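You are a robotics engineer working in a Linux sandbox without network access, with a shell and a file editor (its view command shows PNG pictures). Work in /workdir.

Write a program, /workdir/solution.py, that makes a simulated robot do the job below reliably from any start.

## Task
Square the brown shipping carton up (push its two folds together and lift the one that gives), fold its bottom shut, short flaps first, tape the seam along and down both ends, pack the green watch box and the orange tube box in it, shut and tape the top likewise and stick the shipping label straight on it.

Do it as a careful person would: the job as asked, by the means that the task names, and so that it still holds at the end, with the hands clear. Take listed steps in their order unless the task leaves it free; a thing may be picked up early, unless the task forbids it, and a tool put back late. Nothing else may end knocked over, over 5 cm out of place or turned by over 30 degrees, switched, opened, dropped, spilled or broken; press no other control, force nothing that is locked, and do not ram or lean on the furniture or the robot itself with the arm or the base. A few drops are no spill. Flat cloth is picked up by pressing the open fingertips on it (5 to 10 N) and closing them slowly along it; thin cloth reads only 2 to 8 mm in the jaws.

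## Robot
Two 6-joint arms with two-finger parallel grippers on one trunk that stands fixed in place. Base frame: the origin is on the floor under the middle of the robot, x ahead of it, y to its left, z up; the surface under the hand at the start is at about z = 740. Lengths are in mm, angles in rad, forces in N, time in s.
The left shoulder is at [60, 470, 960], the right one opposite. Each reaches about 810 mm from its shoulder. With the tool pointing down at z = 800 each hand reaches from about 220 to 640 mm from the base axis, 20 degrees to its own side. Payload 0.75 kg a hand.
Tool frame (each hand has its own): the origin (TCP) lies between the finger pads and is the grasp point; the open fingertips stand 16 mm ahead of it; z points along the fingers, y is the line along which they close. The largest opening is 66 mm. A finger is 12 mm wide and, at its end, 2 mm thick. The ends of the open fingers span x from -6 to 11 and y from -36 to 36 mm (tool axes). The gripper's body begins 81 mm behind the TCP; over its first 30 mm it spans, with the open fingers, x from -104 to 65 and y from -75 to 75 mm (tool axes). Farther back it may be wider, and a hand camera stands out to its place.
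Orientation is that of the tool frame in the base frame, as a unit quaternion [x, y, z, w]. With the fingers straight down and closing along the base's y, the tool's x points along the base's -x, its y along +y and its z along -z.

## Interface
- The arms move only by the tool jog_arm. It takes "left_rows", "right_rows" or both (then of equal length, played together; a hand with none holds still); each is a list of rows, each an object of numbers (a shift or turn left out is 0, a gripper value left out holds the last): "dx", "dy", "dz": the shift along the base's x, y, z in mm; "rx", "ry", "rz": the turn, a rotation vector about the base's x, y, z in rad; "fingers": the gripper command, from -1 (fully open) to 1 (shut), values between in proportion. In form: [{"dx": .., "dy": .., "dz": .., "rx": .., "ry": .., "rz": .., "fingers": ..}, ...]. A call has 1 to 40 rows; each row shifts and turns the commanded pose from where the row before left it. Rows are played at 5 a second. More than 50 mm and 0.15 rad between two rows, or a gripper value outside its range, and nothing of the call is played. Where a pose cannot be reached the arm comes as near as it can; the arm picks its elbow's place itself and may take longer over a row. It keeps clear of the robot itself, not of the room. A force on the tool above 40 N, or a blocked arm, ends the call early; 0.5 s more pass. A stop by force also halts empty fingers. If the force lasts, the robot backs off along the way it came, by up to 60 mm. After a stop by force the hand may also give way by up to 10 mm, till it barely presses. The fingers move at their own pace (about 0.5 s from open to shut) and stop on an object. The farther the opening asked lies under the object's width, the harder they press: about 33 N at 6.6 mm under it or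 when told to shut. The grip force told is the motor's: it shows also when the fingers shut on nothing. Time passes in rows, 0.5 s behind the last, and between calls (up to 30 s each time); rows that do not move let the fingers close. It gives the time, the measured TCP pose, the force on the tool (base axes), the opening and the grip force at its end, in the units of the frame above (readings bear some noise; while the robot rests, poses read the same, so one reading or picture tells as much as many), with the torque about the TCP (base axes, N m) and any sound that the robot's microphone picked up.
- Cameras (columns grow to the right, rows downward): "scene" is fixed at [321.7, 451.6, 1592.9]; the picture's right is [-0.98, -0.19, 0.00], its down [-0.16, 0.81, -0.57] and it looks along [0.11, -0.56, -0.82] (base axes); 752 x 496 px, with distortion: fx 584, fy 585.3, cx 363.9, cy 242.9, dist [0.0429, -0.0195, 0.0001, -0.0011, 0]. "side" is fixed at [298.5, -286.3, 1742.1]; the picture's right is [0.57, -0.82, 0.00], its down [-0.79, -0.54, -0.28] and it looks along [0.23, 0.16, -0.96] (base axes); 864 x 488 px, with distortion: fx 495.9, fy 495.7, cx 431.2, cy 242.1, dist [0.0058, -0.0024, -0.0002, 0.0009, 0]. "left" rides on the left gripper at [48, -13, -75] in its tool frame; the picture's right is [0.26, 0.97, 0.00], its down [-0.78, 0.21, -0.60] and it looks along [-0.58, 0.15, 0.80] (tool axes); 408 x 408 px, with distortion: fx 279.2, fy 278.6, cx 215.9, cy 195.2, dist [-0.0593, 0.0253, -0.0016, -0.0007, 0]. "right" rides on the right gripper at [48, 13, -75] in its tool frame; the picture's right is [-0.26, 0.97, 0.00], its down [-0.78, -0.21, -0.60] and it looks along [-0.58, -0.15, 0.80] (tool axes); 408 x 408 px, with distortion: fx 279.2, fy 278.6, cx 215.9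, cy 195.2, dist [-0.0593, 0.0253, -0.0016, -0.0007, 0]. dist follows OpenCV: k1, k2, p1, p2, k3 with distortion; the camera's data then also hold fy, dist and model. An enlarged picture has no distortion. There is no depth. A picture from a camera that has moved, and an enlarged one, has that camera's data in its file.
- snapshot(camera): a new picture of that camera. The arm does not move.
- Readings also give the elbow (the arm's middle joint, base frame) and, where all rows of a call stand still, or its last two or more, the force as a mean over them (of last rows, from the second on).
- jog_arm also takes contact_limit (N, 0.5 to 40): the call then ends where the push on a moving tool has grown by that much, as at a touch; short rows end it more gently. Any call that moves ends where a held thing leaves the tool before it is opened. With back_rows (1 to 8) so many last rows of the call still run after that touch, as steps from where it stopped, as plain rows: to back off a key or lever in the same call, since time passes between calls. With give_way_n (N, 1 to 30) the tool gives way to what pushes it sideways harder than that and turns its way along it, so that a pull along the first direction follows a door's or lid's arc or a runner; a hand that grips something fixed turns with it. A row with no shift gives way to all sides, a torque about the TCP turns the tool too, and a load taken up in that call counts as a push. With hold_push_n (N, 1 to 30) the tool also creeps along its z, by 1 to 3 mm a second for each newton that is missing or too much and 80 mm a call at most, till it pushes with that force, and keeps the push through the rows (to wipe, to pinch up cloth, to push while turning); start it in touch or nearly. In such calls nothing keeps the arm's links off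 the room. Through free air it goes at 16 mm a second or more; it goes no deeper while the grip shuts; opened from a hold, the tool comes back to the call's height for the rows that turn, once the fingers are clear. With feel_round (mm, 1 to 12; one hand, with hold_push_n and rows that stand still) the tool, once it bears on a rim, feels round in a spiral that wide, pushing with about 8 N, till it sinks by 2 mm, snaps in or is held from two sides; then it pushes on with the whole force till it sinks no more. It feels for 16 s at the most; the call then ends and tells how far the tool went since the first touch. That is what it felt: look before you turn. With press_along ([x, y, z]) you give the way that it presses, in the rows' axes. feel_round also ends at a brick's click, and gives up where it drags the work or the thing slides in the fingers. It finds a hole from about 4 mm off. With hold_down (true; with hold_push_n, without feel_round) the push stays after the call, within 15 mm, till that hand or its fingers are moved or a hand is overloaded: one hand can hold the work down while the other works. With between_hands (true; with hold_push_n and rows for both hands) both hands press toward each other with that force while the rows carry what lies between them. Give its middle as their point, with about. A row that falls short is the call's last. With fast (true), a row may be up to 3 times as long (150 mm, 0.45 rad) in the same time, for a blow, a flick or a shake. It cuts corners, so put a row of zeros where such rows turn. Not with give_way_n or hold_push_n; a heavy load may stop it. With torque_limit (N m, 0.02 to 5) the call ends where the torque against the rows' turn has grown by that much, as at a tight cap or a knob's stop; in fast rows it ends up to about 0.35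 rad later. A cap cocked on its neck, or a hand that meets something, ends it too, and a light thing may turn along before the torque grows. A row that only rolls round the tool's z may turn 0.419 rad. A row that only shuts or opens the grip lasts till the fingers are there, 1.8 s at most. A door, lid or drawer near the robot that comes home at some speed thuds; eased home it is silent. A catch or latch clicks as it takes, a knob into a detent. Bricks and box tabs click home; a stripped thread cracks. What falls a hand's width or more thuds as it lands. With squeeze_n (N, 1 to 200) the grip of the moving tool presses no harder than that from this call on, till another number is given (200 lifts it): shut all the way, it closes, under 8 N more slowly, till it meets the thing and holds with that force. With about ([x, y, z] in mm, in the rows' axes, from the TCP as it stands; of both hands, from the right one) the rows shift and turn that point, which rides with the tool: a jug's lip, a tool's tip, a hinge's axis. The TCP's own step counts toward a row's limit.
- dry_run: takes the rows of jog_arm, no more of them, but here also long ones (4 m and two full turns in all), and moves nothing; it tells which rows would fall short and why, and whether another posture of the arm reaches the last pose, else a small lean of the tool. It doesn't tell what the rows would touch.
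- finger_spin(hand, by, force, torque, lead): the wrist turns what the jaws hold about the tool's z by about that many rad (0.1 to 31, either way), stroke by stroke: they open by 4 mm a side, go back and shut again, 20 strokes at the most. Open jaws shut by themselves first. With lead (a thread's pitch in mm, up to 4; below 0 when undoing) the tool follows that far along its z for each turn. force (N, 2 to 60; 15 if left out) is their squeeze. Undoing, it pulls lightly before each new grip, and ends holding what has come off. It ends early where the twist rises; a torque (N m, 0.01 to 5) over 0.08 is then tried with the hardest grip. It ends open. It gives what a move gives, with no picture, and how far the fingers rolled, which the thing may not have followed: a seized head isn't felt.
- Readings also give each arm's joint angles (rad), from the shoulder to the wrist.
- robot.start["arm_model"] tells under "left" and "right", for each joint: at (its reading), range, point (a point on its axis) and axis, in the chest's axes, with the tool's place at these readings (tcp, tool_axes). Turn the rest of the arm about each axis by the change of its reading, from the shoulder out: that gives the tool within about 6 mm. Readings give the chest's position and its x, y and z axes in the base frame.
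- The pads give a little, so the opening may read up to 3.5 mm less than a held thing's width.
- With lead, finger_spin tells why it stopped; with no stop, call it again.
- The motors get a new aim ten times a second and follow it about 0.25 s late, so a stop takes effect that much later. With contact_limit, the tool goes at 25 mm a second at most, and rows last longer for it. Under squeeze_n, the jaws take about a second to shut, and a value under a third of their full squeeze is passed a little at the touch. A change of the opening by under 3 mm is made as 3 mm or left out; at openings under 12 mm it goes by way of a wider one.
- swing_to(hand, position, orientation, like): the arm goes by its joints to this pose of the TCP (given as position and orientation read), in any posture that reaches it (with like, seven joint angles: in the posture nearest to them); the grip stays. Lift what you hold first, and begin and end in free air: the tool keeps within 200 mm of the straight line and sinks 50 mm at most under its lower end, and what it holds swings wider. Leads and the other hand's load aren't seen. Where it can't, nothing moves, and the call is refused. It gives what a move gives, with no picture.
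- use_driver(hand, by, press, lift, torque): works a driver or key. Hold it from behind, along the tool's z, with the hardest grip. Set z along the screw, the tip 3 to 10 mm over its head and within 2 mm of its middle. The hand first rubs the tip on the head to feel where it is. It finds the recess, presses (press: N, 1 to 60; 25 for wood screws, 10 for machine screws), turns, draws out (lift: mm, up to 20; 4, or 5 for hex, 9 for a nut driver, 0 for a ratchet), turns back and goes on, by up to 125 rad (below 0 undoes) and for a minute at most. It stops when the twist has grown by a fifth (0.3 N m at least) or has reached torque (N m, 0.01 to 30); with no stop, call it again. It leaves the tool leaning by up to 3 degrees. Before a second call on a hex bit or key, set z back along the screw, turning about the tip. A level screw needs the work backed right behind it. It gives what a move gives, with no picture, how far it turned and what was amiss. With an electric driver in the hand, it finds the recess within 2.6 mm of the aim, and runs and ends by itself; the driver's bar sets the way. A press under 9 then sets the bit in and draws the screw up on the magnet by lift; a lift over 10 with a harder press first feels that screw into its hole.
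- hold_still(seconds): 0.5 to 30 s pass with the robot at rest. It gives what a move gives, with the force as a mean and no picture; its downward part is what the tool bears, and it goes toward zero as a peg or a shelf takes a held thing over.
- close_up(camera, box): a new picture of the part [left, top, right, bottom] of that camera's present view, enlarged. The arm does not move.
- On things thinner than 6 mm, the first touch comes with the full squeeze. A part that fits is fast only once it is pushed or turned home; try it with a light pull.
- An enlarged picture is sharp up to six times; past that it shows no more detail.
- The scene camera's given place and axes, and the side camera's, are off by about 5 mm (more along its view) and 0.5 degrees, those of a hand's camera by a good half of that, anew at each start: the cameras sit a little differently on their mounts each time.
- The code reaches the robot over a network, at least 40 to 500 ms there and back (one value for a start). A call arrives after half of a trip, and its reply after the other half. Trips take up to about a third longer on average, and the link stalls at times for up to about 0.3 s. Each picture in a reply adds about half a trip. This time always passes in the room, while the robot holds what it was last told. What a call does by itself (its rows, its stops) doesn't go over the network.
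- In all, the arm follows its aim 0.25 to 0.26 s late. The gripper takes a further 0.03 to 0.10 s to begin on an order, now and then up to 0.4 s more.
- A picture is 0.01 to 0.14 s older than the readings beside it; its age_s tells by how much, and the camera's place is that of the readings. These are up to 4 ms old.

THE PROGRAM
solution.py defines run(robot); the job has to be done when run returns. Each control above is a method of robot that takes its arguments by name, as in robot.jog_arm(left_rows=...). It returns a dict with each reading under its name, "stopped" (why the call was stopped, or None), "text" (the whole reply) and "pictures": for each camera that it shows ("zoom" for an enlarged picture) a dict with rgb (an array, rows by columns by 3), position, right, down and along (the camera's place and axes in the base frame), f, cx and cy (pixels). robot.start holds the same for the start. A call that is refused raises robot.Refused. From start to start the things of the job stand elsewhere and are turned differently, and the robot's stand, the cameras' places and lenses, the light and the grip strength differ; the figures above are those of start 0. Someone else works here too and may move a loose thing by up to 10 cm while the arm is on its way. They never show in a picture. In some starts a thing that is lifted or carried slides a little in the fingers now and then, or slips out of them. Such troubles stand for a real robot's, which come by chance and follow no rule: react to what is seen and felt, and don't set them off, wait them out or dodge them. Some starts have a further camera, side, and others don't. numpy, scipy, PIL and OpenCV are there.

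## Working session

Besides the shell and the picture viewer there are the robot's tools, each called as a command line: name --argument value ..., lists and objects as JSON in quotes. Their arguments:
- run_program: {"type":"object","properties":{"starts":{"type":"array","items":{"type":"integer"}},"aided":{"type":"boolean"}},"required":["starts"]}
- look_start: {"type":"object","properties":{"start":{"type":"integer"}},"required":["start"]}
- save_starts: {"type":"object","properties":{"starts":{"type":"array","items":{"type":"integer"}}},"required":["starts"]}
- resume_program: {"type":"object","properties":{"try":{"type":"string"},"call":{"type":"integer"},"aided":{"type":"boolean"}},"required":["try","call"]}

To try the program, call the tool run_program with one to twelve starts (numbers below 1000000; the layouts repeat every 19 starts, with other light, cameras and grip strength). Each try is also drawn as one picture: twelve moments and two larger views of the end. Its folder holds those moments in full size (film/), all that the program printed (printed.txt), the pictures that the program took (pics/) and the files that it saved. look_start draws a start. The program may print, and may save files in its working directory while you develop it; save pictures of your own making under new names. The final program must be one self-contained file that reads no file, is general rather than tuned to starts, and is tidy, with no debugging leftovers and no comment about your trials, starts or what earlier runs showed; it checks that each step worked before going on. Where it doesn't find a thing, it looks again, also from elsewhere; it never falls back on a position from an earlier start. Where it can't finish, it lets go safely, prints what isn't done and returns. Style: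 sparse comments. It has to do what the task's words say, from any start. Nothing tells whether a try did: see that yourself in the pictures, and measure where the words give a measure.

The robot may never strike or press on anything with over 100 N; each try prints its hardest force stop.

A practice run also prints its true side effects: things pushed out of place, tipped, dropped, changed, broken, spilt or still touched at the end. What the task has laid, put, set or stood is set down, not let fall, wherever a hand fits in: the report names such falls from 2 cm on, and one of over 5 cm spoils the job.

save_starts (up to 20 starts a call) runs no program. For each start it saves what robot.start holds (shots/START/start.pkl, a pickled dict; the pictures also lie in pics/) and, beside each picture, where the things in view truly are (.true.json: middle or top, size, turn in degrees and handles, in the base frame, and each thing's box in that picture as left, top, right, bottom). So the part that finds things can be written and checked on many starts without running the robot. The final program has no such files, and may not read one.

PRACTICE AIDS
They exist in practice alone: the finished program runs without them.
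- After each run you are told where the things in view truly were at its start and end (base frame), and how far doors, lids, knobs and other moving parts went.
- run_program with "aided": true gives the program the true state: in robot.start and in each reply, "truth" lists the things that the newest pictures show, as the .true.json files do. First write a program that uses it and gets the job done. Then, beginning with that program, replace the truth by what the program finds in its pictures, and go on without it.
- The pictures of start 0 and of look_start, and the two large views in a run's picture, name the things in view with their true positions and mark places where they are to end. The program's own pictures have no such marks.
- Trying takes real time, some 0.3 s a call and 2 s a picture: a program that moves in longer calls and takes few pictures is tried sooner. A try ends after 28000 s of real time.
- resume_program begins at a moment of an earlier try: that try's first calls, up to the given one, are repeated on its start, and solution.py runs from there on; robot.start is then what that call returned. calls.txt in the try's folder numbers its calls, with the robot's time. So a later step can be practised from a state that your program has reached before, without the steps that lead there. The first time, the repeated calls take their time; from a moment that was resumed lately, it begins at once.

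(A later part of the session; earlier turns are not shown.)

View /workdir/v/a.png

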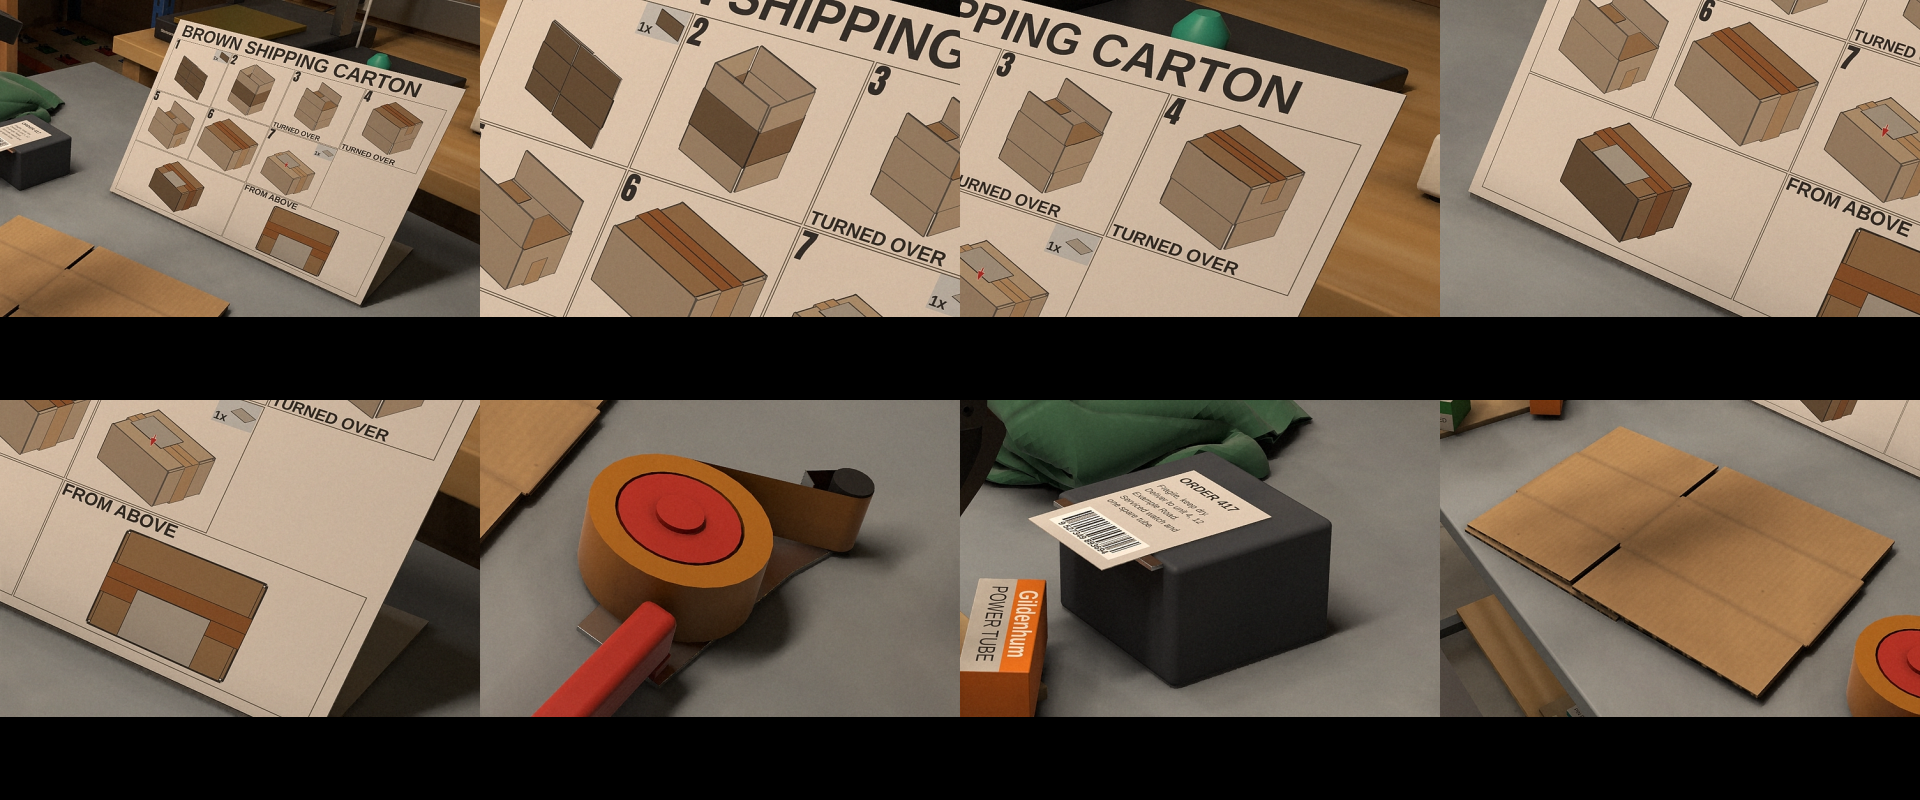

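```bash
cd /workdir && wc -l src/* dev/*.py && cat src/00_geometry.py src/10_motion.py
```

```text
   118 src/00_geometry.py
   291 src/10_motion.py
   130 src/20_body.py
    56 src/25_things.py
   153 src/30_flat.py
    76 src/50_hands.py
   150 src/60_square.py
   110 src/65_shut.py
   105 src/70_tape.py
   152 src/75_pack.py
   105 dev/base.py
    70 dev/cal1.py
    37 dev/cal2.py
    33 dev/cal3.py
    17 dev/dry1.py
    11 dev/exp.py
    52 dev/exp_025.py
   125 dev/exp_lib.py
     9 dev/exp_main.py
    12 dev/k1.py
    19 dev/lag1.py
     8 dev/lag2.py
    31 dev/lag3.py
    33 dev/lag4.py
    26 dev/lag5.py
    24 dev/lag6.py
    22 dev/mont.py
    32 dev/off.py
    41 dev/off2.py
    35 dev/scan1.py
    12 dev/scan2.py
    24 dev/scan3.py
    40 dev/sim.py
    18 dev/top.py
   152 dev/xjob.py
   131 dev/xlib.py
  2460 total
import functools
import math
import numpy as np
import cv2
from scipy.ndimage import map_coordinates
from scipy.optimize import least_squares
from scipy.sparse.csgraph import dijkstra
from scipy.spatial.transform import Rotation

TABLE = 740.0
X, Y, Z = np.eye(3)
HANDS = ('left', 'right')
OPEN, SHUT = -1.0, 1.0
rad = math.radians


class Trouble(Exception):
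    pass


def vec(*a):
    return np.array(a, float)


def norm(v):
    return float(np.linalg.norm(v))


def unit(v):
    return np.asarray(v, float) / norm(v)


def rot(v):
    return cv2.Rodrigues(np.asarray(v, float))[0]


def unrot(R):
    return Rotation.from_matrix(R).as_rotvec()


def rot_y(a):
    c, s = math.cos(a), math.sin(a)
    return np.array([[c, 0, s], [0, 1, 0], [-s, 0, c]])


def rot_z(a):
    c, s = math.cos(a), math.sin(a)
    return np.array([[c, -s, 0], [s, c, 0], [0, 0, 1]])


def wrap(a):
    return (a + math.pi) % (2 * math.pi) - math.pi


def frame(z, y):
    """Tool axes with the fingers along z, closing as nearly along y as they can."""
    z = unit(z)
    y = unit(np.asarray(y, float) - z * np.dot(y, z))
    return np.column_stack([np.cross(y, z), y, z])


def pointing(d, pitch):
    return unit(d) * math.cos(rad(pitch)) - Z * math.sin(rad(pitch))


def chisel(d, pitch, flip=1):
    """Tool axes that point along d, pitch degrees down, with one finger above the other."""
    return frame(pointing(d, pitch), flip * pointing(d, pitch - 90))


def fork(d, pitch, flip=1):
    """Likewise with the fingers side by side; unflipped, the hand's camera is underneath."""
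    return frame(pointing(d, pitch), flip * np.cross(Z, unit(d)))


def with_point(tip, P, R):
    """The pose that has this point of the tool at P."""
    return P - R @ tip, R


class Camera:
    def __init__(self, pic):
        self.rgb = pic.get('rgb')
        self.pos = np.array(pic['position'], float)
        u, _, v = np.linalg.svd(np.column_stack([pic['right'], pic['down'], pic['along']]))
        self.R = u @ v
        self.K = np.array([[pic['f'], 0, pic['cx']], [0, pic.get('fy', pic['f']), pic['cy']], [0, 0, 1.0]])
        self.dist = np.array(pic.get('dist', np.zeros(5)), float)

    def at(self, pos, R):
        c = Camera.__new__(Camera)
        c.__dict__.update(self.__dict__, pos=pos, R=R)
        return c

    def project(self, P):
        c = (np.asarray(P, float) - self.pos) @ self.R
        z = np.maximum(c[..., 2], 1e-3)
        x, y = np.clip(c[..., 0] / z, -3, 3), np.clip(c[..., 1] / z, -3, 3)
        k1, k2, p1, p2, k3 = self.dist
        r2 = np.minimum(x * x + y * y, 1.5)
        s = 1 + r2 * (k1 + r2 * (k2 + r2 * k3))
        u = x * s + 2 * p1 * x * y + p2 * (r2 + 2 * x * x)
        v = y * s + p1 * (r2 + 2 * y * y) + 2 * p2 * x * y
        return np.stack([u * self.K[0, 0] + self.K[0, 2], v * self.K[1, 1] + self.K[1, 2]], -1)

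    def rays(self, uv):
        uv = np.asarray(uv, float)
        n = cv2.undistortPoints(uv.reshape(-1, 1, 2), self.K, self.dist).reshape(-1, 2)
        d = np.c_[n, np.ones(len(n))] @ self.R.T
        return (d / np.linalg.norm(d, axis=1, keepdims=True)).reshape(uv.shape[:-1] + (3,))

    def on_level(self, uv, z):
        d = self.rays(uv)
        return self.pos + d * ((z - self.pos[2]) / d[..., 2])[..., None]

    def inside(self, uv, margin=0):
        h, w = self.rgb.shape[:2]
        return (uv.min(-1) >= margin) & (uv[..., 0] <= w - 1 - margin) & (uv[..., 1] <= h - 1 - margin)


class Arm:
    """One arm. Poses are true ones: the readings corrected by err, which the cameras find."""
    UPPER, FORE, HAND = vec(59.55, 0, 300), 300.0, 199.8
    LOW = vec(-3.05, -1.81, 0.035, -3.05, -1.83, -3.05)
    HIGH = vec(3.05, 1.22, 3.10, 3.05, 2.19, 3.05)
    STIFF = vec(80, 480, 400, 65, 85, 15) * 1000  # N mm a rad
    FRICTION = vec(1.7, 10.5, 5, 2.7, 3.3, 2) / 1000

    def __init__(self, name, start):
        side = 1 if name == 'left' else -1
        self.name = name
        self.shoulder = np.array(start['chest position']) + vec(60, 470 * side, 0)
        self.sign = vec(-side, 1, 1, -side, 1, -side)
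        self.err = np.zeros(17)  # joint offsets, base shift, base tilt, camera shift, camera turn
        self.slack = np.zeros(6)
        self.tip = np.zeros(3)  # the point of the tool that presses
        self.held = solids()
        self.weight = 0.0, np.zeros(3)  # of what it holds, and where that bears
        self.read(start)
        self.resync()
        self.mount = None
        if name in start.get('pictures', {}):
            cam = Camera(start['pictures'][name])
            p, R = self.chain(self.q)[:2]
            self.mount = R.T @ (cam.pos - p), R.T @ cam.R

    def read(self, reply):
        n = self.name
        q = np.array(reply[n + '_joint angles'])[[0, 1, 3, 4, 5, 6]]
        self.q = self.joints(np.array(reply[n + '_position']), Rotation.from_quat(reply[n + '_orientation']).as_matrix(), q)[0]
        if abs(self.q - q).max() > 0.02:
            self.q = q
        self.force = np.array(reply[n + '_force'])
        self.opening = reply[n + '_opening']

    def resync(self):
        self.bias = np.zeros(6)
        self.aim = self.chain(self.q + self.sag(self.q) + self.FRICTION * self.slack)[:2]
        self.goal_q, self.load = self.q.copy(), np.zeros(3)

    def chain(self, q):
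        a = q * self.sign
        R = rot_z(a[0]) @ rot_y(a[1])
        elbow = self.shoulder + R @ self.UPPER
        R = R @ rot_y(a[2])
        wrist = elbow + R[:, 2] * self.FORE
        R = R @ rot_z(a[3]) @ rot_y(a[4]) @ rot_z(a[5])
        return wrist + R[:, 2] * self.HAND, R, elbow, wrist

    def sag(self, q):
        p, R, elbow, wrist = self.chain(q)
        out = rot_z(q[0] * self.sign[0])[:, 0]
        hand = p + R @ vec(-15, 0, -100) - wrist
        moment = np.cross(hand, -Z) @ unit(wrist - elbow) * self.sign[3]
        return vec(0, -4 - 0.029 * (wrist - self.shoulder) @ out,
                   5.7 - 0.047 * (wrist - elbow) @ out - 0.033 * hand @ out, -0.067 * moment, 0, 0) / 1000

    def jacobian(self, q, tip):
        points = [p + R @ tip for p, R, _, _ in map(self.chain, q + np.vstack([np.zeros(6), 1e-4 * np.eye(6)]))]
        return (np.array(points[1:]) - points[0]).T / 1e-4

    def joints(self, p, R, near):
        """Joint angles for a pose, nearest to near, and the room left to their limits (rad)."""
        d = p - R[:, 2] * self.HAND - self.shoulder
        upper, slant = norm(self.UPPER), math.atan2(self.UPPER[0], self.UPPER[2])
        c = (d @ d - upper ** 2 - self.FORE ** 2) / (2 * upper * self.FORE)
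        bend = math.acos(min(1, max(-1, c)))
        a0 = math.atan2(d[1], d[0])
        a1 = math.atan2(math.hypot(d[0], d[1]), d[2]) - slant
        a1 -= math.atan2(self.FORE * math.sin(bend), upper + self.FORE * math.cos(bend))
        M = (rot_z(a0) @ rot_y(a1 + bend + slant)).T @ R
        both = [self.sign * vec(a0, a1, bend + slant, math.atan2(s * M[1, 2], s * M[0, 2]),
                                s * math.acos(min(1, max(-1, M[2, 2]))), math.atan2(s * M[2, 1], -s * M[2, 0]))
                for s in (1, -1)]
        q = min((near + wrap(q - near) for q in both), key=lambda q: abs(q - near).sum() + 2 * (q[4] * near[4] < 0))
        return q, min((q - self.LOW).min(), (self.HIGH - q).min(), 2 * (1 - c))

    def place(self, q, err=None):
        e = self.err if err is None else err
        p, R = self.chain(q + e[:6])[:2]
        B = rot([e[9], e[10], 0])
        return B @ (p - self.shoulder) + self.shoulder + e[6:9], B @ R

    def solve(self, p, R, near=None):
        e = self.err
        B = rot([e[9], e[10], 0]).T
        near = self.goal_q if near is None else near
        q, room = self.joints(B @ (p - self.shoulder - e[6:9]) + self.shoulder, B @ R, near + e[:6])
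        q = q - e[:6]
        return q, min(room, (q - self.LOW).min(), (self.HIGH - q).min())

    def trace(self, poses, q):
        """Follows the poses from posture q: the least room to a limit or to a straight wrist (rad), and the last posture."""
        least = 1.0
        for (p0, R0), (p1, R1) in zip(poses[:1] + poses, poses):
            r = unrot(R1 @ R0.T)
            n = math.ceil(max(norm(p1 - p0) / 60, norm(r) / 0.25, 0.5))
            for t in np.arange(1, n + 1) / n:
                q, room = self.solve(p0 + t * (p1 - p0), rot(t * r) @ R0, q)
                least = min(least, room, abs(q[4] + self.err[4]) - 0.25, abs(q[4]) - 0.2)
        return least, q

    def posture(self, poses):
        """The best posture in which to begin these poses, and its room."""
        q = self.solve(*poses[0], vec(0, 0.3, 1.3, 0, 1.2, 0))[0]
        other = self.solve(*poses[0], np.r_[q[:3], wrap(q[3] + math.pi), -q[4], wrap(q[5] + math.pi)])[0]
        tried = [(q, self.trace(poses, q)[0]) for q in (q, other)]
        return max(tried, key=lambda t: min(t[1], 0.12) - 0.04 * (t[0][4] < 0))

    def camera(self, q, err=None):
        e = self.err if err is None else err
        p, R = self.place(q, e)
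        return p + R @ (self.mount[0] + e[11:14]), R @ rot(e[14:17]) @ self.mount[1]

    @property
    def pose(self):
        return self.place(self.q)

    @property
    def goal(self):
        return self.place(self.goal_q)

    @property
    def point(self):
        return self.pose[0] + self.pose[1] @ self.tip

    @property
    def lag(self):
        return self.goal[0] + self.goal[1] @ self.tip - self.point

    def more(self, axes=np.eye(3), most=20):
        """The load that would make up the tip's present lag along these axes."""
        A = np.atleast_2d(axes)
        J = self.jacobian(self.q, self.tip)
        f = self.load + A.T @ A @ np.linalg.inv(J / self.STIFF @ J.T + 0.2 * np.eye(3)) @ A.T @ A @ self.lag
        along = A.T @ A @ f
        return f - along * max(0, 1 - most / max(norm(along), 1e-6))

    def lead(self, q, load):
        strain = sum(f @ self.jacobian(q, at) for f, at in ((load, self.tip), (self.weight[0] * Z, self.weight[1])) if f.any()) / self.STIFF
        return self.sag(q) + self.FRICTION * self.slack + strain

    def row(self, q, load):
        """The jog row that brings the joints to q, with their sag and friction made up for."""
        self.slack = np.clip(self.slack + (q - self.goal_q) / 0.002, -1, 1)
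        self.bias *= math.exp(-abs(q - self.goal_q).max() / 0.5)
        p, R = self.chain(q + self.lead(q, load) + self.bias)[:2]
        d, r = p - self.aim[0], unrot(R @ self.aim[1].T)
        k = min(1, 49 / max(norm(d), 1), 0.147 / max(norm(r), 0.01))
        self.aim = self.aim[0] + k * d, rot(k * r) @ self.aim[1]
        self.goal_q, self.load = q, load
        return dict(zip(('dx', 'dy', 'dz', 'rx', 'ry', 'rz'), map(float, k * np.r_[d, r])))


class Rig:
    def __init__(self, robot):
        self.robot = robot
        self.arms = {h: Arm(h, robot.start) for h in HANDS}
        self.left, self.right = self.arms['left'], self.arms['right']
        self.fixed = {n: Camera(p) for n, p in robot.start.get('pictures', {}).items() if n not in HANDS}
        self.fixed_err = {n: np.zeros(6) for n in self.fixed}

    def heard(self, reply):
        if 'left_position' in reply:
            for arm in self.arms.values():
                arm.read(reply)
        return reply

    def play(self, joints, grips=None, loads=None, ramp=3, **options):
        """joints: arm -> joint angles row by row; grips: arm -> gripper value; loads: arm -> force to press with."""
        n = max(map(len, joints.values()))
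        share = np.minimum(1, np.arange(1, n + 1) / min(n, ramp))[:, None]
        loads = {arm: (loads or {}).get(arm, arm.load) for arm in joints}
        loads = {arm: f if np.ndim(f) == 2 else arm.load + share * (f - arm.load) for arm, f in loads.items()}
        for first in range(0, n, 40):
            rows = {}
            for arm, qs in joints.items():
                grip = np.broadcast_to((grips or {}).get(arm, np.nan), n)
                rows[arm.name + '_rows'] = [
                    dict(arm.row(qs[min(i, len(qs) - 1)], loads[arm][i]), **({} if np.isnan(grip[i]) else {'fingers': float(grip[i])}))
                    for i in range(first, min(n, first + 40))]
            reply = self.heard(self.robot.jog_arm(**rows, **options))
            why = reply['stopped'] or ('out of reach' if 'out of reach' in reply['text'] else None)
            if why:
                for arm in self.arms.values():
                    if arm in joints or 'now the measured' in why:
                        arm.resync()
                return why
        return None

    def move(self, ways, grips=None, loads=None, step=30, turn=0.1, rest=0, **options):
        """ways: arm -> poses (p, R), joined by straight lines; the arms' lists run in step. A load is one force, or one a pose."""
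        at, ends = {arm: arm.goal for arm in ways}, [0]
        joints = {arm: [arm.goal_q] for arm in ways}
        for i in range(max(map(len, ways.values()))):
            legs = {}
            for arm, way in ways.items():
                p, R = (old if new is None else new for old, new in zip(at[arm], way[min(i, len(way) - 1)]))
                legs[arm] = at[arm], p - at[arm][0], unrot(R @ at[arm][1].T)
                at[arm] = np.asarray(p, float), R
            n = max(math.ceil(max(norm(d) / step, norm(r) / turn, 0.01) - 1e-6) for _, d, r in legs.values())
            for arm, ((p, R), d, r) in legs.items():
                for t in np.arange(1, n + 1) / n:
                    q, room = arm.solve(p + t * d, rot(t * r) @ R, joints[arm][-1])
                    if room < 0:
                        raise Trouble('the %s hand cannot reach %s' % (arm.name, np.round(p + t * d)))
                    joints[arm].append(q)
            ends.append(ends[-1] + n)
        rows = np.arange(1, ends[-1] + rest + 1)
        loads = {arm: f if np.ndim(f) == 1 else np.column_stack([np.interp(rows, ends, c) for c in np.vstack([arm.load, f]).T])
                 for arm, f in (loads or {}).items()}
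        return self.play({arm: qs[1:] + qs[-1:] * rest for arm, qs in joints.items()}, grips, loads, **options)

    def go(self, arm, p=None, R=None, grip=None, **options):
        return self.move({arm: [(p, R)]}, None if grip is None else {arm: grip}, **options)

    def shift(self, arm, d, **options):
        return self.go(arm, arm.goal[0] + d, **options)

    def sweep(self, arm, way, grip=None):
        """way: joint angles, joined by straight lines in joint space."""
        grips, joints, q0 = None if grip is None else {arm: grip}, [], arm.goal_q

        def towards(a, b):
            fine = [arm.chain(a + (b - a) * t)[:2] for t in np.linspace(0, 1, 9)]
            n = max(max(norm(v[0] - u[0]) / 38, norm(unrot(v[1] @ u[1].T)) / 0.125) for u, v in zip(fine, fine[1:]))
            n = max(1, math.ceil(max(8 * n, abs(b - a).max() / 0.2)))
            return [a + (b - a) * t for t in np.arange(1, n + 1) / n]

        for q1 in way:
            if q0[4] * q1[4] < 0:
                straight = q0 + (q1 - q0) * q0[4] / (q0[4] - q1[4])
                bent = vec(0, 0, 0, 0, math.copysign(0.22, q0[4]), 0)
                why = self.play({arm: joints + towards(q0, straight + bent)}, grips) or self.swing(arm, straight - bent)
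                if why:
                    return why
                joints, q0 = [], straight - bent
            joints += towards(q0, q1)
            q0 = q1
        return self.play({arm: joints}, grips)

    def swing(self, arm, q):
        """Goes to q by the joints: the only way through the straight wrist."""
        arm.slack = np.clip(arm.slack + (q - arm.goal_q) / 0.002, -1, 1)
        aimed = q + arm.lead(q, arm.load) + arm.bias
        p, R = arm.chain(aimed)[:2]
        reply = self.heard(self.robot.swing_to(hand=arm.name, position=p.tolist(), orientation=Rotation.from_matrix(R).as_quat().tolist(),
                                               like=np.insert(aimed, 2, 0).tolist()))
        arm.aim, arm.goal_q = (p, R), q
        if reply['stopped']:
            arm.resync()
        return reply['stopped']

    def settle(self, *arms, within=1.2, tries=3):
        """In free air: close in on the goal."""
        for _ in range(tries):
            off = [a for a in arms if norm(a.pose[0] - a.goal[0]) > within]
            if not off:
                break
            goals = {a: [a.goal_q] for a in off}
            for a in off:
                aimed = a.joints(*a.aim, a.q)[0]
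                a.bias = aimed - a.q - a.lead(a.q, a.load)
                a.goal_q = a.q.copy()
            self.play(goals)

    def look(self, name):
        """A picture, with its camera at the true place."""
        cam = Camera(self.heard(self.robot.snapshot(camera=name))['pictures'][name])
        if name in HANDS:
            arm = self.arms[name]
            R = cam.R @ arm.mount[1].T
            cam.q = arm.joints(cam.pos - R @ arm.mount[0], R, arm.q)[0]
            return cam.at(*arm.camera(cam.q))
        self.fixed[name] = cam
        return self.corrected(name, cam)

    def corrected(self, name, cam, err=None):
        e = self.fixed_err[name] if err is None else err
        return cam.at(cam.pos + e[:3], rot(e[3:]) @ cam.R)

    def zoom(self, name, P, half):
        """An enlarged picture from a fixed camera of half mm around P."""
        cam = self.corrected(name, self.fixed[name])
        h, w = cam.rgb.shape[:2]
        s = min(half * cam.K[0, 0] / norm(P - cam.pos), h / 2)
        u, v = np.clip(cam.project(P), s, (w - s, h - s))
        box = [int(u - s), int(v - s), int(u + s), int(v + s)]
        return self.corrected(name, Camera(self.heard(self.robot.close_up(camera=name, box=box))['pictures']['zoom']))
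```

```bash
cd /workdir && cat src/20_body.py src/25_things.py src/50_hands.py
```

```text
def corners(x, y, z):
    return np.array([(a, b, c) for a in x for b in y for c in z], float)


def solids(*shapes):
    """Convex solids, each as its eight corners and its three axes."""
    return np.array([np.vstack([points, np.eye(3)]) for points in shapes]).reshape(-1, 11, 3)


def placed(parts, p, R):
    parts = parts @ R.T
    parts[:, :8] += p
    return parts


def block(centre, R, size):
    return placed(solids(corners(*np.outer(size, (-0.5, 0.5)))), centre, R)


def gaps(A, B, far=60.0):
    """The distance, or a little less, from each solid of A to the nearest of B; below 0 they overlap."""
    low_a, high_a, low_b, high_b = A[:, None, :8].min(2), A[:, None, :8].max(2), B[:, :8].min(1), B[:, :8].max(1)
    rough = np.minimum(far, np.linalg.norm(np.maximum(0, np.maximum(low_a - high_b, low_b - high_a)), axis=-1))
    i, j = np.nonzero(rough < far)
    if len(i):
        a, b = A[i], B[j]
        across = np.cross(a[:, 8:, None], b[:, None, 8:]).reshape(-1, 9, 3) + 1e-7
        axes = np.concatenate([a[:, 8:], b[:, 8:], across / np.linalg.norm(across, axis=-1, keepdims=True)], 1)
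        pa, pb = axes @ a[:, :8].transpose(0, 2, 1), axes @ b[:, :8].transpose(0, 2, 1)
        apart = np.maximum(pa.min(2) - pb.max(2), pb.min(2) - pa.max(2)).max(1)
        rough[i, j] = np.where(rough[i, j] > 0, np.maximum(apart, rough[i, j]), apart)
    return np.minimum(far, rough.min(1, initial=far))


FINGER_CUTS = [corners((-w, w), (0, t), (z,)) for z, w, t in ((16, 6, 2), (-8, 14, 17), (-32, 22, 32), (-81, 32, 38))]
FINGER = [np.vstack(pair) for pair in zip(FINGER_CUTS, FINGER_CUTS[1:])]
FINGERS = 2 * len(FINGER)


@functools.lru_cache(None)
def hand_solids(name, opening):
    """The fingers and the gripper's body in the tool frame."""
    side = 1 if name == 'left' else -1
    return solids(*[(piece + opening / 2 * Y) * (1, s, 1) for piece in FINGER for s in (1, -1)],
                  corners((-33, 33), (-75, 75), (-128, -81)), corners((33, 65), (-13 * side - 16, -13 * side + 16), (-111, -79)),
                  corners((-104, -33), (-30, 30), (-111, -85)), corners((-118, -33), (-30, 30), (-145, -111)),
                  corners((-35, 35), (-40, 40), (-228, -128)))


def arm_solids(arm, q=None, opening=None):
    """The hand, what it holds, the forearm and the upper arm."""
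    q = arm.q if q is None else q
    elbow, wrist = arm.chain(q + arm.err[:6])[2:]
    side = rot_z(q[0] * arm.sign[0])[:, 1]
    hand = np.concatenate([hand_solids(arm.name, round(arm.opening if opening is None else opening)), arm.held])
    links = [block((a + b) / 2, frame(b - a, side), (w, w, norm(b - a) + 50)) for a, b, w in ((elbow, wrist, 80), (arm.shoulder, elbow, 120))]
    return np.concatenate([placed(hand, *arm.place(q))] + links)


TRUNK = solids(corners((-300, 160), (-700, 700), (0, 845)),
               *[corners((-45, 165), (y - 105, y + 105), (0, 1000)) for y in (-470, 470)])


def clearance(arm, qs, things, opening=None, skip=0):
    """For each posture, the arm's distance from the things and its hand's from the trunk; skip leaves out the foremost solids."""
    parts = np.array([arm_solids(arm, q, gap) for q, gap in zip(qs, np.broadcast_to(opening, len(qs)))])
    return np.minimum(gaps(parts[:, skip:].reshape(-1, 11, 3), things).reshape(len(qs), -1).min(1),
                      gaps(parts[:, :-2].reshape(-1, 11, 3), TRUNK).reshape(len(qs), -1).min(1) - 10)


def find_way(arm, q0, q1, things, opening=None, allowed=lambda q: True, margin=28):
    """Postures that lead from q0 to q1 clear of the things, or None."""
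    weight = vec(500, 450, 350, 130, 200, 90)
    ends = np.minimum(margin, clearance(arm, [q0, q1], things, opening)) - 3

    def free(a, b):
        qs = a + np.linspace(0, 1, int(norm((b - a) * weight) / 22) + 3)[1:-1, None] * (b - a)
        need = np.minimum(*[end + 0.15 * np.linalg.norm((qs - q) * weight, axis=1) for end, q in zip(ends, (q0, q1))])
        return all(map(allowed, qs)) and (clearance(arm, qs, things, opening) >= np.minimum(margin, need)).all()

    if free(q0, q1):
        return [q1]
    nodes, rng = [], np.random.default_rng(0)
    low, high = arm.LOW + vec(0.1, 0.1, 0.5, 0.1, 2.15 if min(q0[4], q1[4]) > 0 else 0.1, 0.1), arm.HIGH - 0.1
    for q in (q0, q1):
        p, R = arm.place(q)
        home = unit((arm.shoulder - p) * (1, 1, 0))
        for d in (60 * Z, 140 * Z, 240 * Z, -70 * R[:, 2], 90 * (Z - R[:, 2]), 90 * (Z + home), 190 * (Z + home), 120 * home):
            node, room = arm.solve(p + d, R, q)
            nodes += [node] * int(room > 0.02)
    for spread in (0.15, 0.35, 0.7):
        mix = rng.uniform(0, 1, (40, 1))
        nodes += list(np.clip(q0 + mix * (q1 - q0) + rng.normal(0, spread, (40, 6)) - (0, spread, 0, 0, 0, 0), low, high))
        nodes = [q for q, gap in zip(nodes, clearance(arm, nodes, things, opening)) if gap > min(margin, ends.min() + 10) and allowed(q)]
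        points = np.array([q0, q1] + nodes)
        cost = np.linalg.norm((points[:, None] - points) * weight, axis=2) + 60
        cost[0, 1] = cost[1, 0] = 0
        known = set()
        for _ in range(150):
            before = dijkstra(cost, indices=1, return_predecessors=True)[1]
            if before[0] < 0:
                break
            way = [0]
            while way[-1] != 1:
                way.append(before[way[-1]])
            for i, j in zip(way, way[1:]):
                if (i, j) not in known and not free(points[i], points[j]):
                    cost[i, j] = cost[j, i] = 0
                    break
                known.add((i, j))
            else:
                return list(points[way[1:]])
    return None


def paint(cam, parts, margin=0):
    """The pixels that these solids cover."""
    mask = np.zeros(cam.rgb.shape[:2], np.uint8)
    for P in parts[:, :8]:
        depth = (P - cam.pos) @ cam.R[:, 2] - 12
        if depth.max() > 0:
            A, B, a, b = P[depth > 0], P[depth <= 0], depth[depth > 0], depth[depth <= 0]
            t = (a[:, None] / (a[:, None] - b))[..., None]
            P = np.vstack([A, (A[:, None] + t * (B - A[:, None])).reshape(-1, 3)])
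            c = (P - cam.pos) @ cam.R
            uv = c[:, :2] / c[:, 2:] * np.diag(cam.K)[:2] + cam.K[:2, 2]
            cv2.fillConvexPoly(mask, cv2.convexHull(np.round(uv).astype(np.int32)), 1)
    return cv2.dilate(mask, np.ones((2 * margin + 1,) * 2)) > 0


LONG, SHORT, HEIGHT, FLAP, CARD = 210.0, 150.0, 106.0, 76.0, 3.5
SPAN = LONG + SHORT
FAR, LEFT, NEAR, RIGHT = range(4)


class Carton:
    """The opened carton. Its frame lies in the middle of the upper rim, x along the seam. Flap angles: 0 straight, 90 shut."""

    def __init__(self, p, R, skew=0.0, upper=(0, 0, 0, 0), lower=(0, 0, 0, 0)):
        self.p, self.R, self.skew = np.array(p, float), R, skew
        self.upper, self.lower = np.array(upper, float), np.array(lower, float)

    def but(self, **changes):
        return Carton(**{**self.__dict__, **changes})

    def at(self, *P):
        return self.p + self.R @ vec(*P)

    def heading(self, degrees):
        return self.R @ rot_z(rad(degrees))[:, 0]

    def hinge(self, side):
        """The middle of a wall's upper crease, its direction, the wall's outward normal and half its length."""
        across = self.heading(90 - self.skew)
        arms = [self.R[:, 0] * LONG / 2, across * SHORT / 2, -self.R[:, 0] * LONG / 2, -across * SHORT / 2]
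        along = unit(arms[(side + 1) % 4])
        return self.p + arms[side] - self.R[:, 2] * 4 * (side % 2 == 0), along, np.cross(along, self.R[:, 2]), norm(arms[(side + 1) % 4])

    def on_flap(self, side, angle, r, aside=0.0, off=CARD):
        """The point r from the crease and off from the inner face, and the flap's outward normal."""
        p, along, out, _ = self.hinge(side)
        c, s = math.cos(rad(angle)), math.sin(rad(angle))
        normal = c * out + s * self.R[:, 2]
        return p + r * (c * self.R[:, 2] - s * out) + aside * along + off * normal, normal

    def panels(self):
        """Solids for the four walls, the upper flaps and the lower flaps."""
        walls, flaps, up = [], [[], []], self.R[:, 2]
        for side in range(4):
            p, along, out, half = self.hinge(side)
            tall = HEIGHT - 8 * (side % 2 == 0)
            walls.append(block(p + (CARD * out - tall * up) / 2, frame(up, out), (2 * half, CARD, tall)))
            for end, angle, crease, way in ((0, self.upper[side], p, up), (1, self.lower[side], p - tall * up, -up)):
                c, s = math.cos(rad(angle)), math.sin(rad(angle))
                d, normal = c * way - s * out, c * out + s * way
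                flaps[end].append(block(crease + (FLAP * d + CARD * normal) / 2, frame(d, normal), (2 * half - 7, CARD, FLAP)))
        return np.concatenate(walls + flaps[0] + flaps[1])


# The tape gun in its own frame: lying on its side, x from the handle to the roller, z up.
ROLLER, ROLLER_RADIUS = vec(141.5, -50.5, 0), 12.0
GUN = solids(corners((-153, -27), (-30, -6), (-18, 18)), corners((-20, 90), (-47, 63), (-29, 29)), corners((90, 153), (-62, -20), (-29, 27)))

GOODS = {'green': vec(90, 55, 42), 'orange': vec(105, 38, 38)}


TIP = vec(0, 0, 16)
WEDGE = 33  # degrees between a finger's pad and its back


class Hands:
    """Moves that keep clear of the known things."""

    def __init__(self, robot):
        self.rig = Rig(robot)
        self.left, self.right = self.rig.left, self.rig.right
        self.things = {}
        self.carton = None

    def around(self, arm, without=(), extra=()):
        parts = [solids()] + [s for name, s in self.things.items() if name not in without] + list(extra)
        if self.carton and 'carton' not in without:
            parts.append(self.carton.panels())
        if 'arm' not in without:
            parts.append(arm_solids(self.left if arm is self.right else self.right))
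        return np.concatenate(parts)

    def rate(self, arm, way, things, opening=None, skip=0, enough=20, at_end=solids()):
        """How much room a way leaves, in mm or the like, and the posture to begin it in."""
        q, room = arm.posture(way)
        if room < 0:
            return -100 + room, q
        qs = [q]
        for pose in way[1:]:
            qs.append(arm.solve(*pose, qs[-1])[0])
        return min(enough, 150 * room, clearance(arm, qs, things, opening, skip).min(), clearance(arm, qs[-1:], at_end, np.ravel(opening)[-1])[0]), q

    def choose(self, arm, way_for, options, things, least=2, **how):
        """The earliest option whose way leaves ample room, else the roomiest: the option, its way and its posture."""
        best = None
        for i, option in enumerate(options):
            way = way_for(*option)
            room, q = self.rate(arm, way, things(*option) if callable(things) else things, **how)
            score = room - 0.1 * i - 5 * (q[4] < 0) - 0.3 * abs(q - arm.goal_q).sum()
            if best is None or score > best[4]:
                best = room, option, way, q, score
            if best[4] >= how.get('enough', 20) - 1 - 0.1 * i:
                break
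        self.chosen(arm, way_for, best)
        if best[0] < least:
            raise Trouble('the %s hand has no room' % arm.name)
        return best[1:4]

    def chosen(self, arm, way_for, best):
        pass

    def travel(self, arm, q, grip=None, without=(), allowed=lambda q: True):
        opening = arm.opening if grip is None else max(arm.opening, 33 * (1 - grip))
        way = find_way(arm, arm.goal_q, q, self.around(arm, without), opening, allowed)
        if way is None:
            raise Trouble('no free way for the %s hand' % arm.name)
        why = self.rig.sweep(arm, way, grip)
        if why or abs(arm.q - q).max() > 0.2:
            raise Trouble('the %s hand was held up (%s)' % (arm.name, why))

    def hold(self, arm, parts):
        p, R = arm.pose
        arm.held = placed(parts, -R.T @ p, R.T)

    def leave(self, arm, *shifts, grip=None, step=15):
        """Takes the load off and draws the hand away, nearer to its shoulder where it would be out of reach."""
        p, R = arm.goal
        way, home = [], unit((arm.shoulder - p) * (1, 1, 0))
        for d in shifts:
            way.append(next(((p + d + k * home, R) for k in range(0, 60, 4) if arm.solve(p + d + k * home, R)[1] > 0.005), (p, R)))
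        self.rig.move({arm: way}, None if grip is None else {arm: grip}, {arm: 0 * Z}, step=step)

    def park(self, arm, grip=None):
        side = 1 if arm is self.left else -1
        self.travel(arm, arm.solve(vec(300, 400 * side, 1080), fork(X, 90), vec(0, 0, 1.5, 0, 1.5, 0))[0], grip)
```

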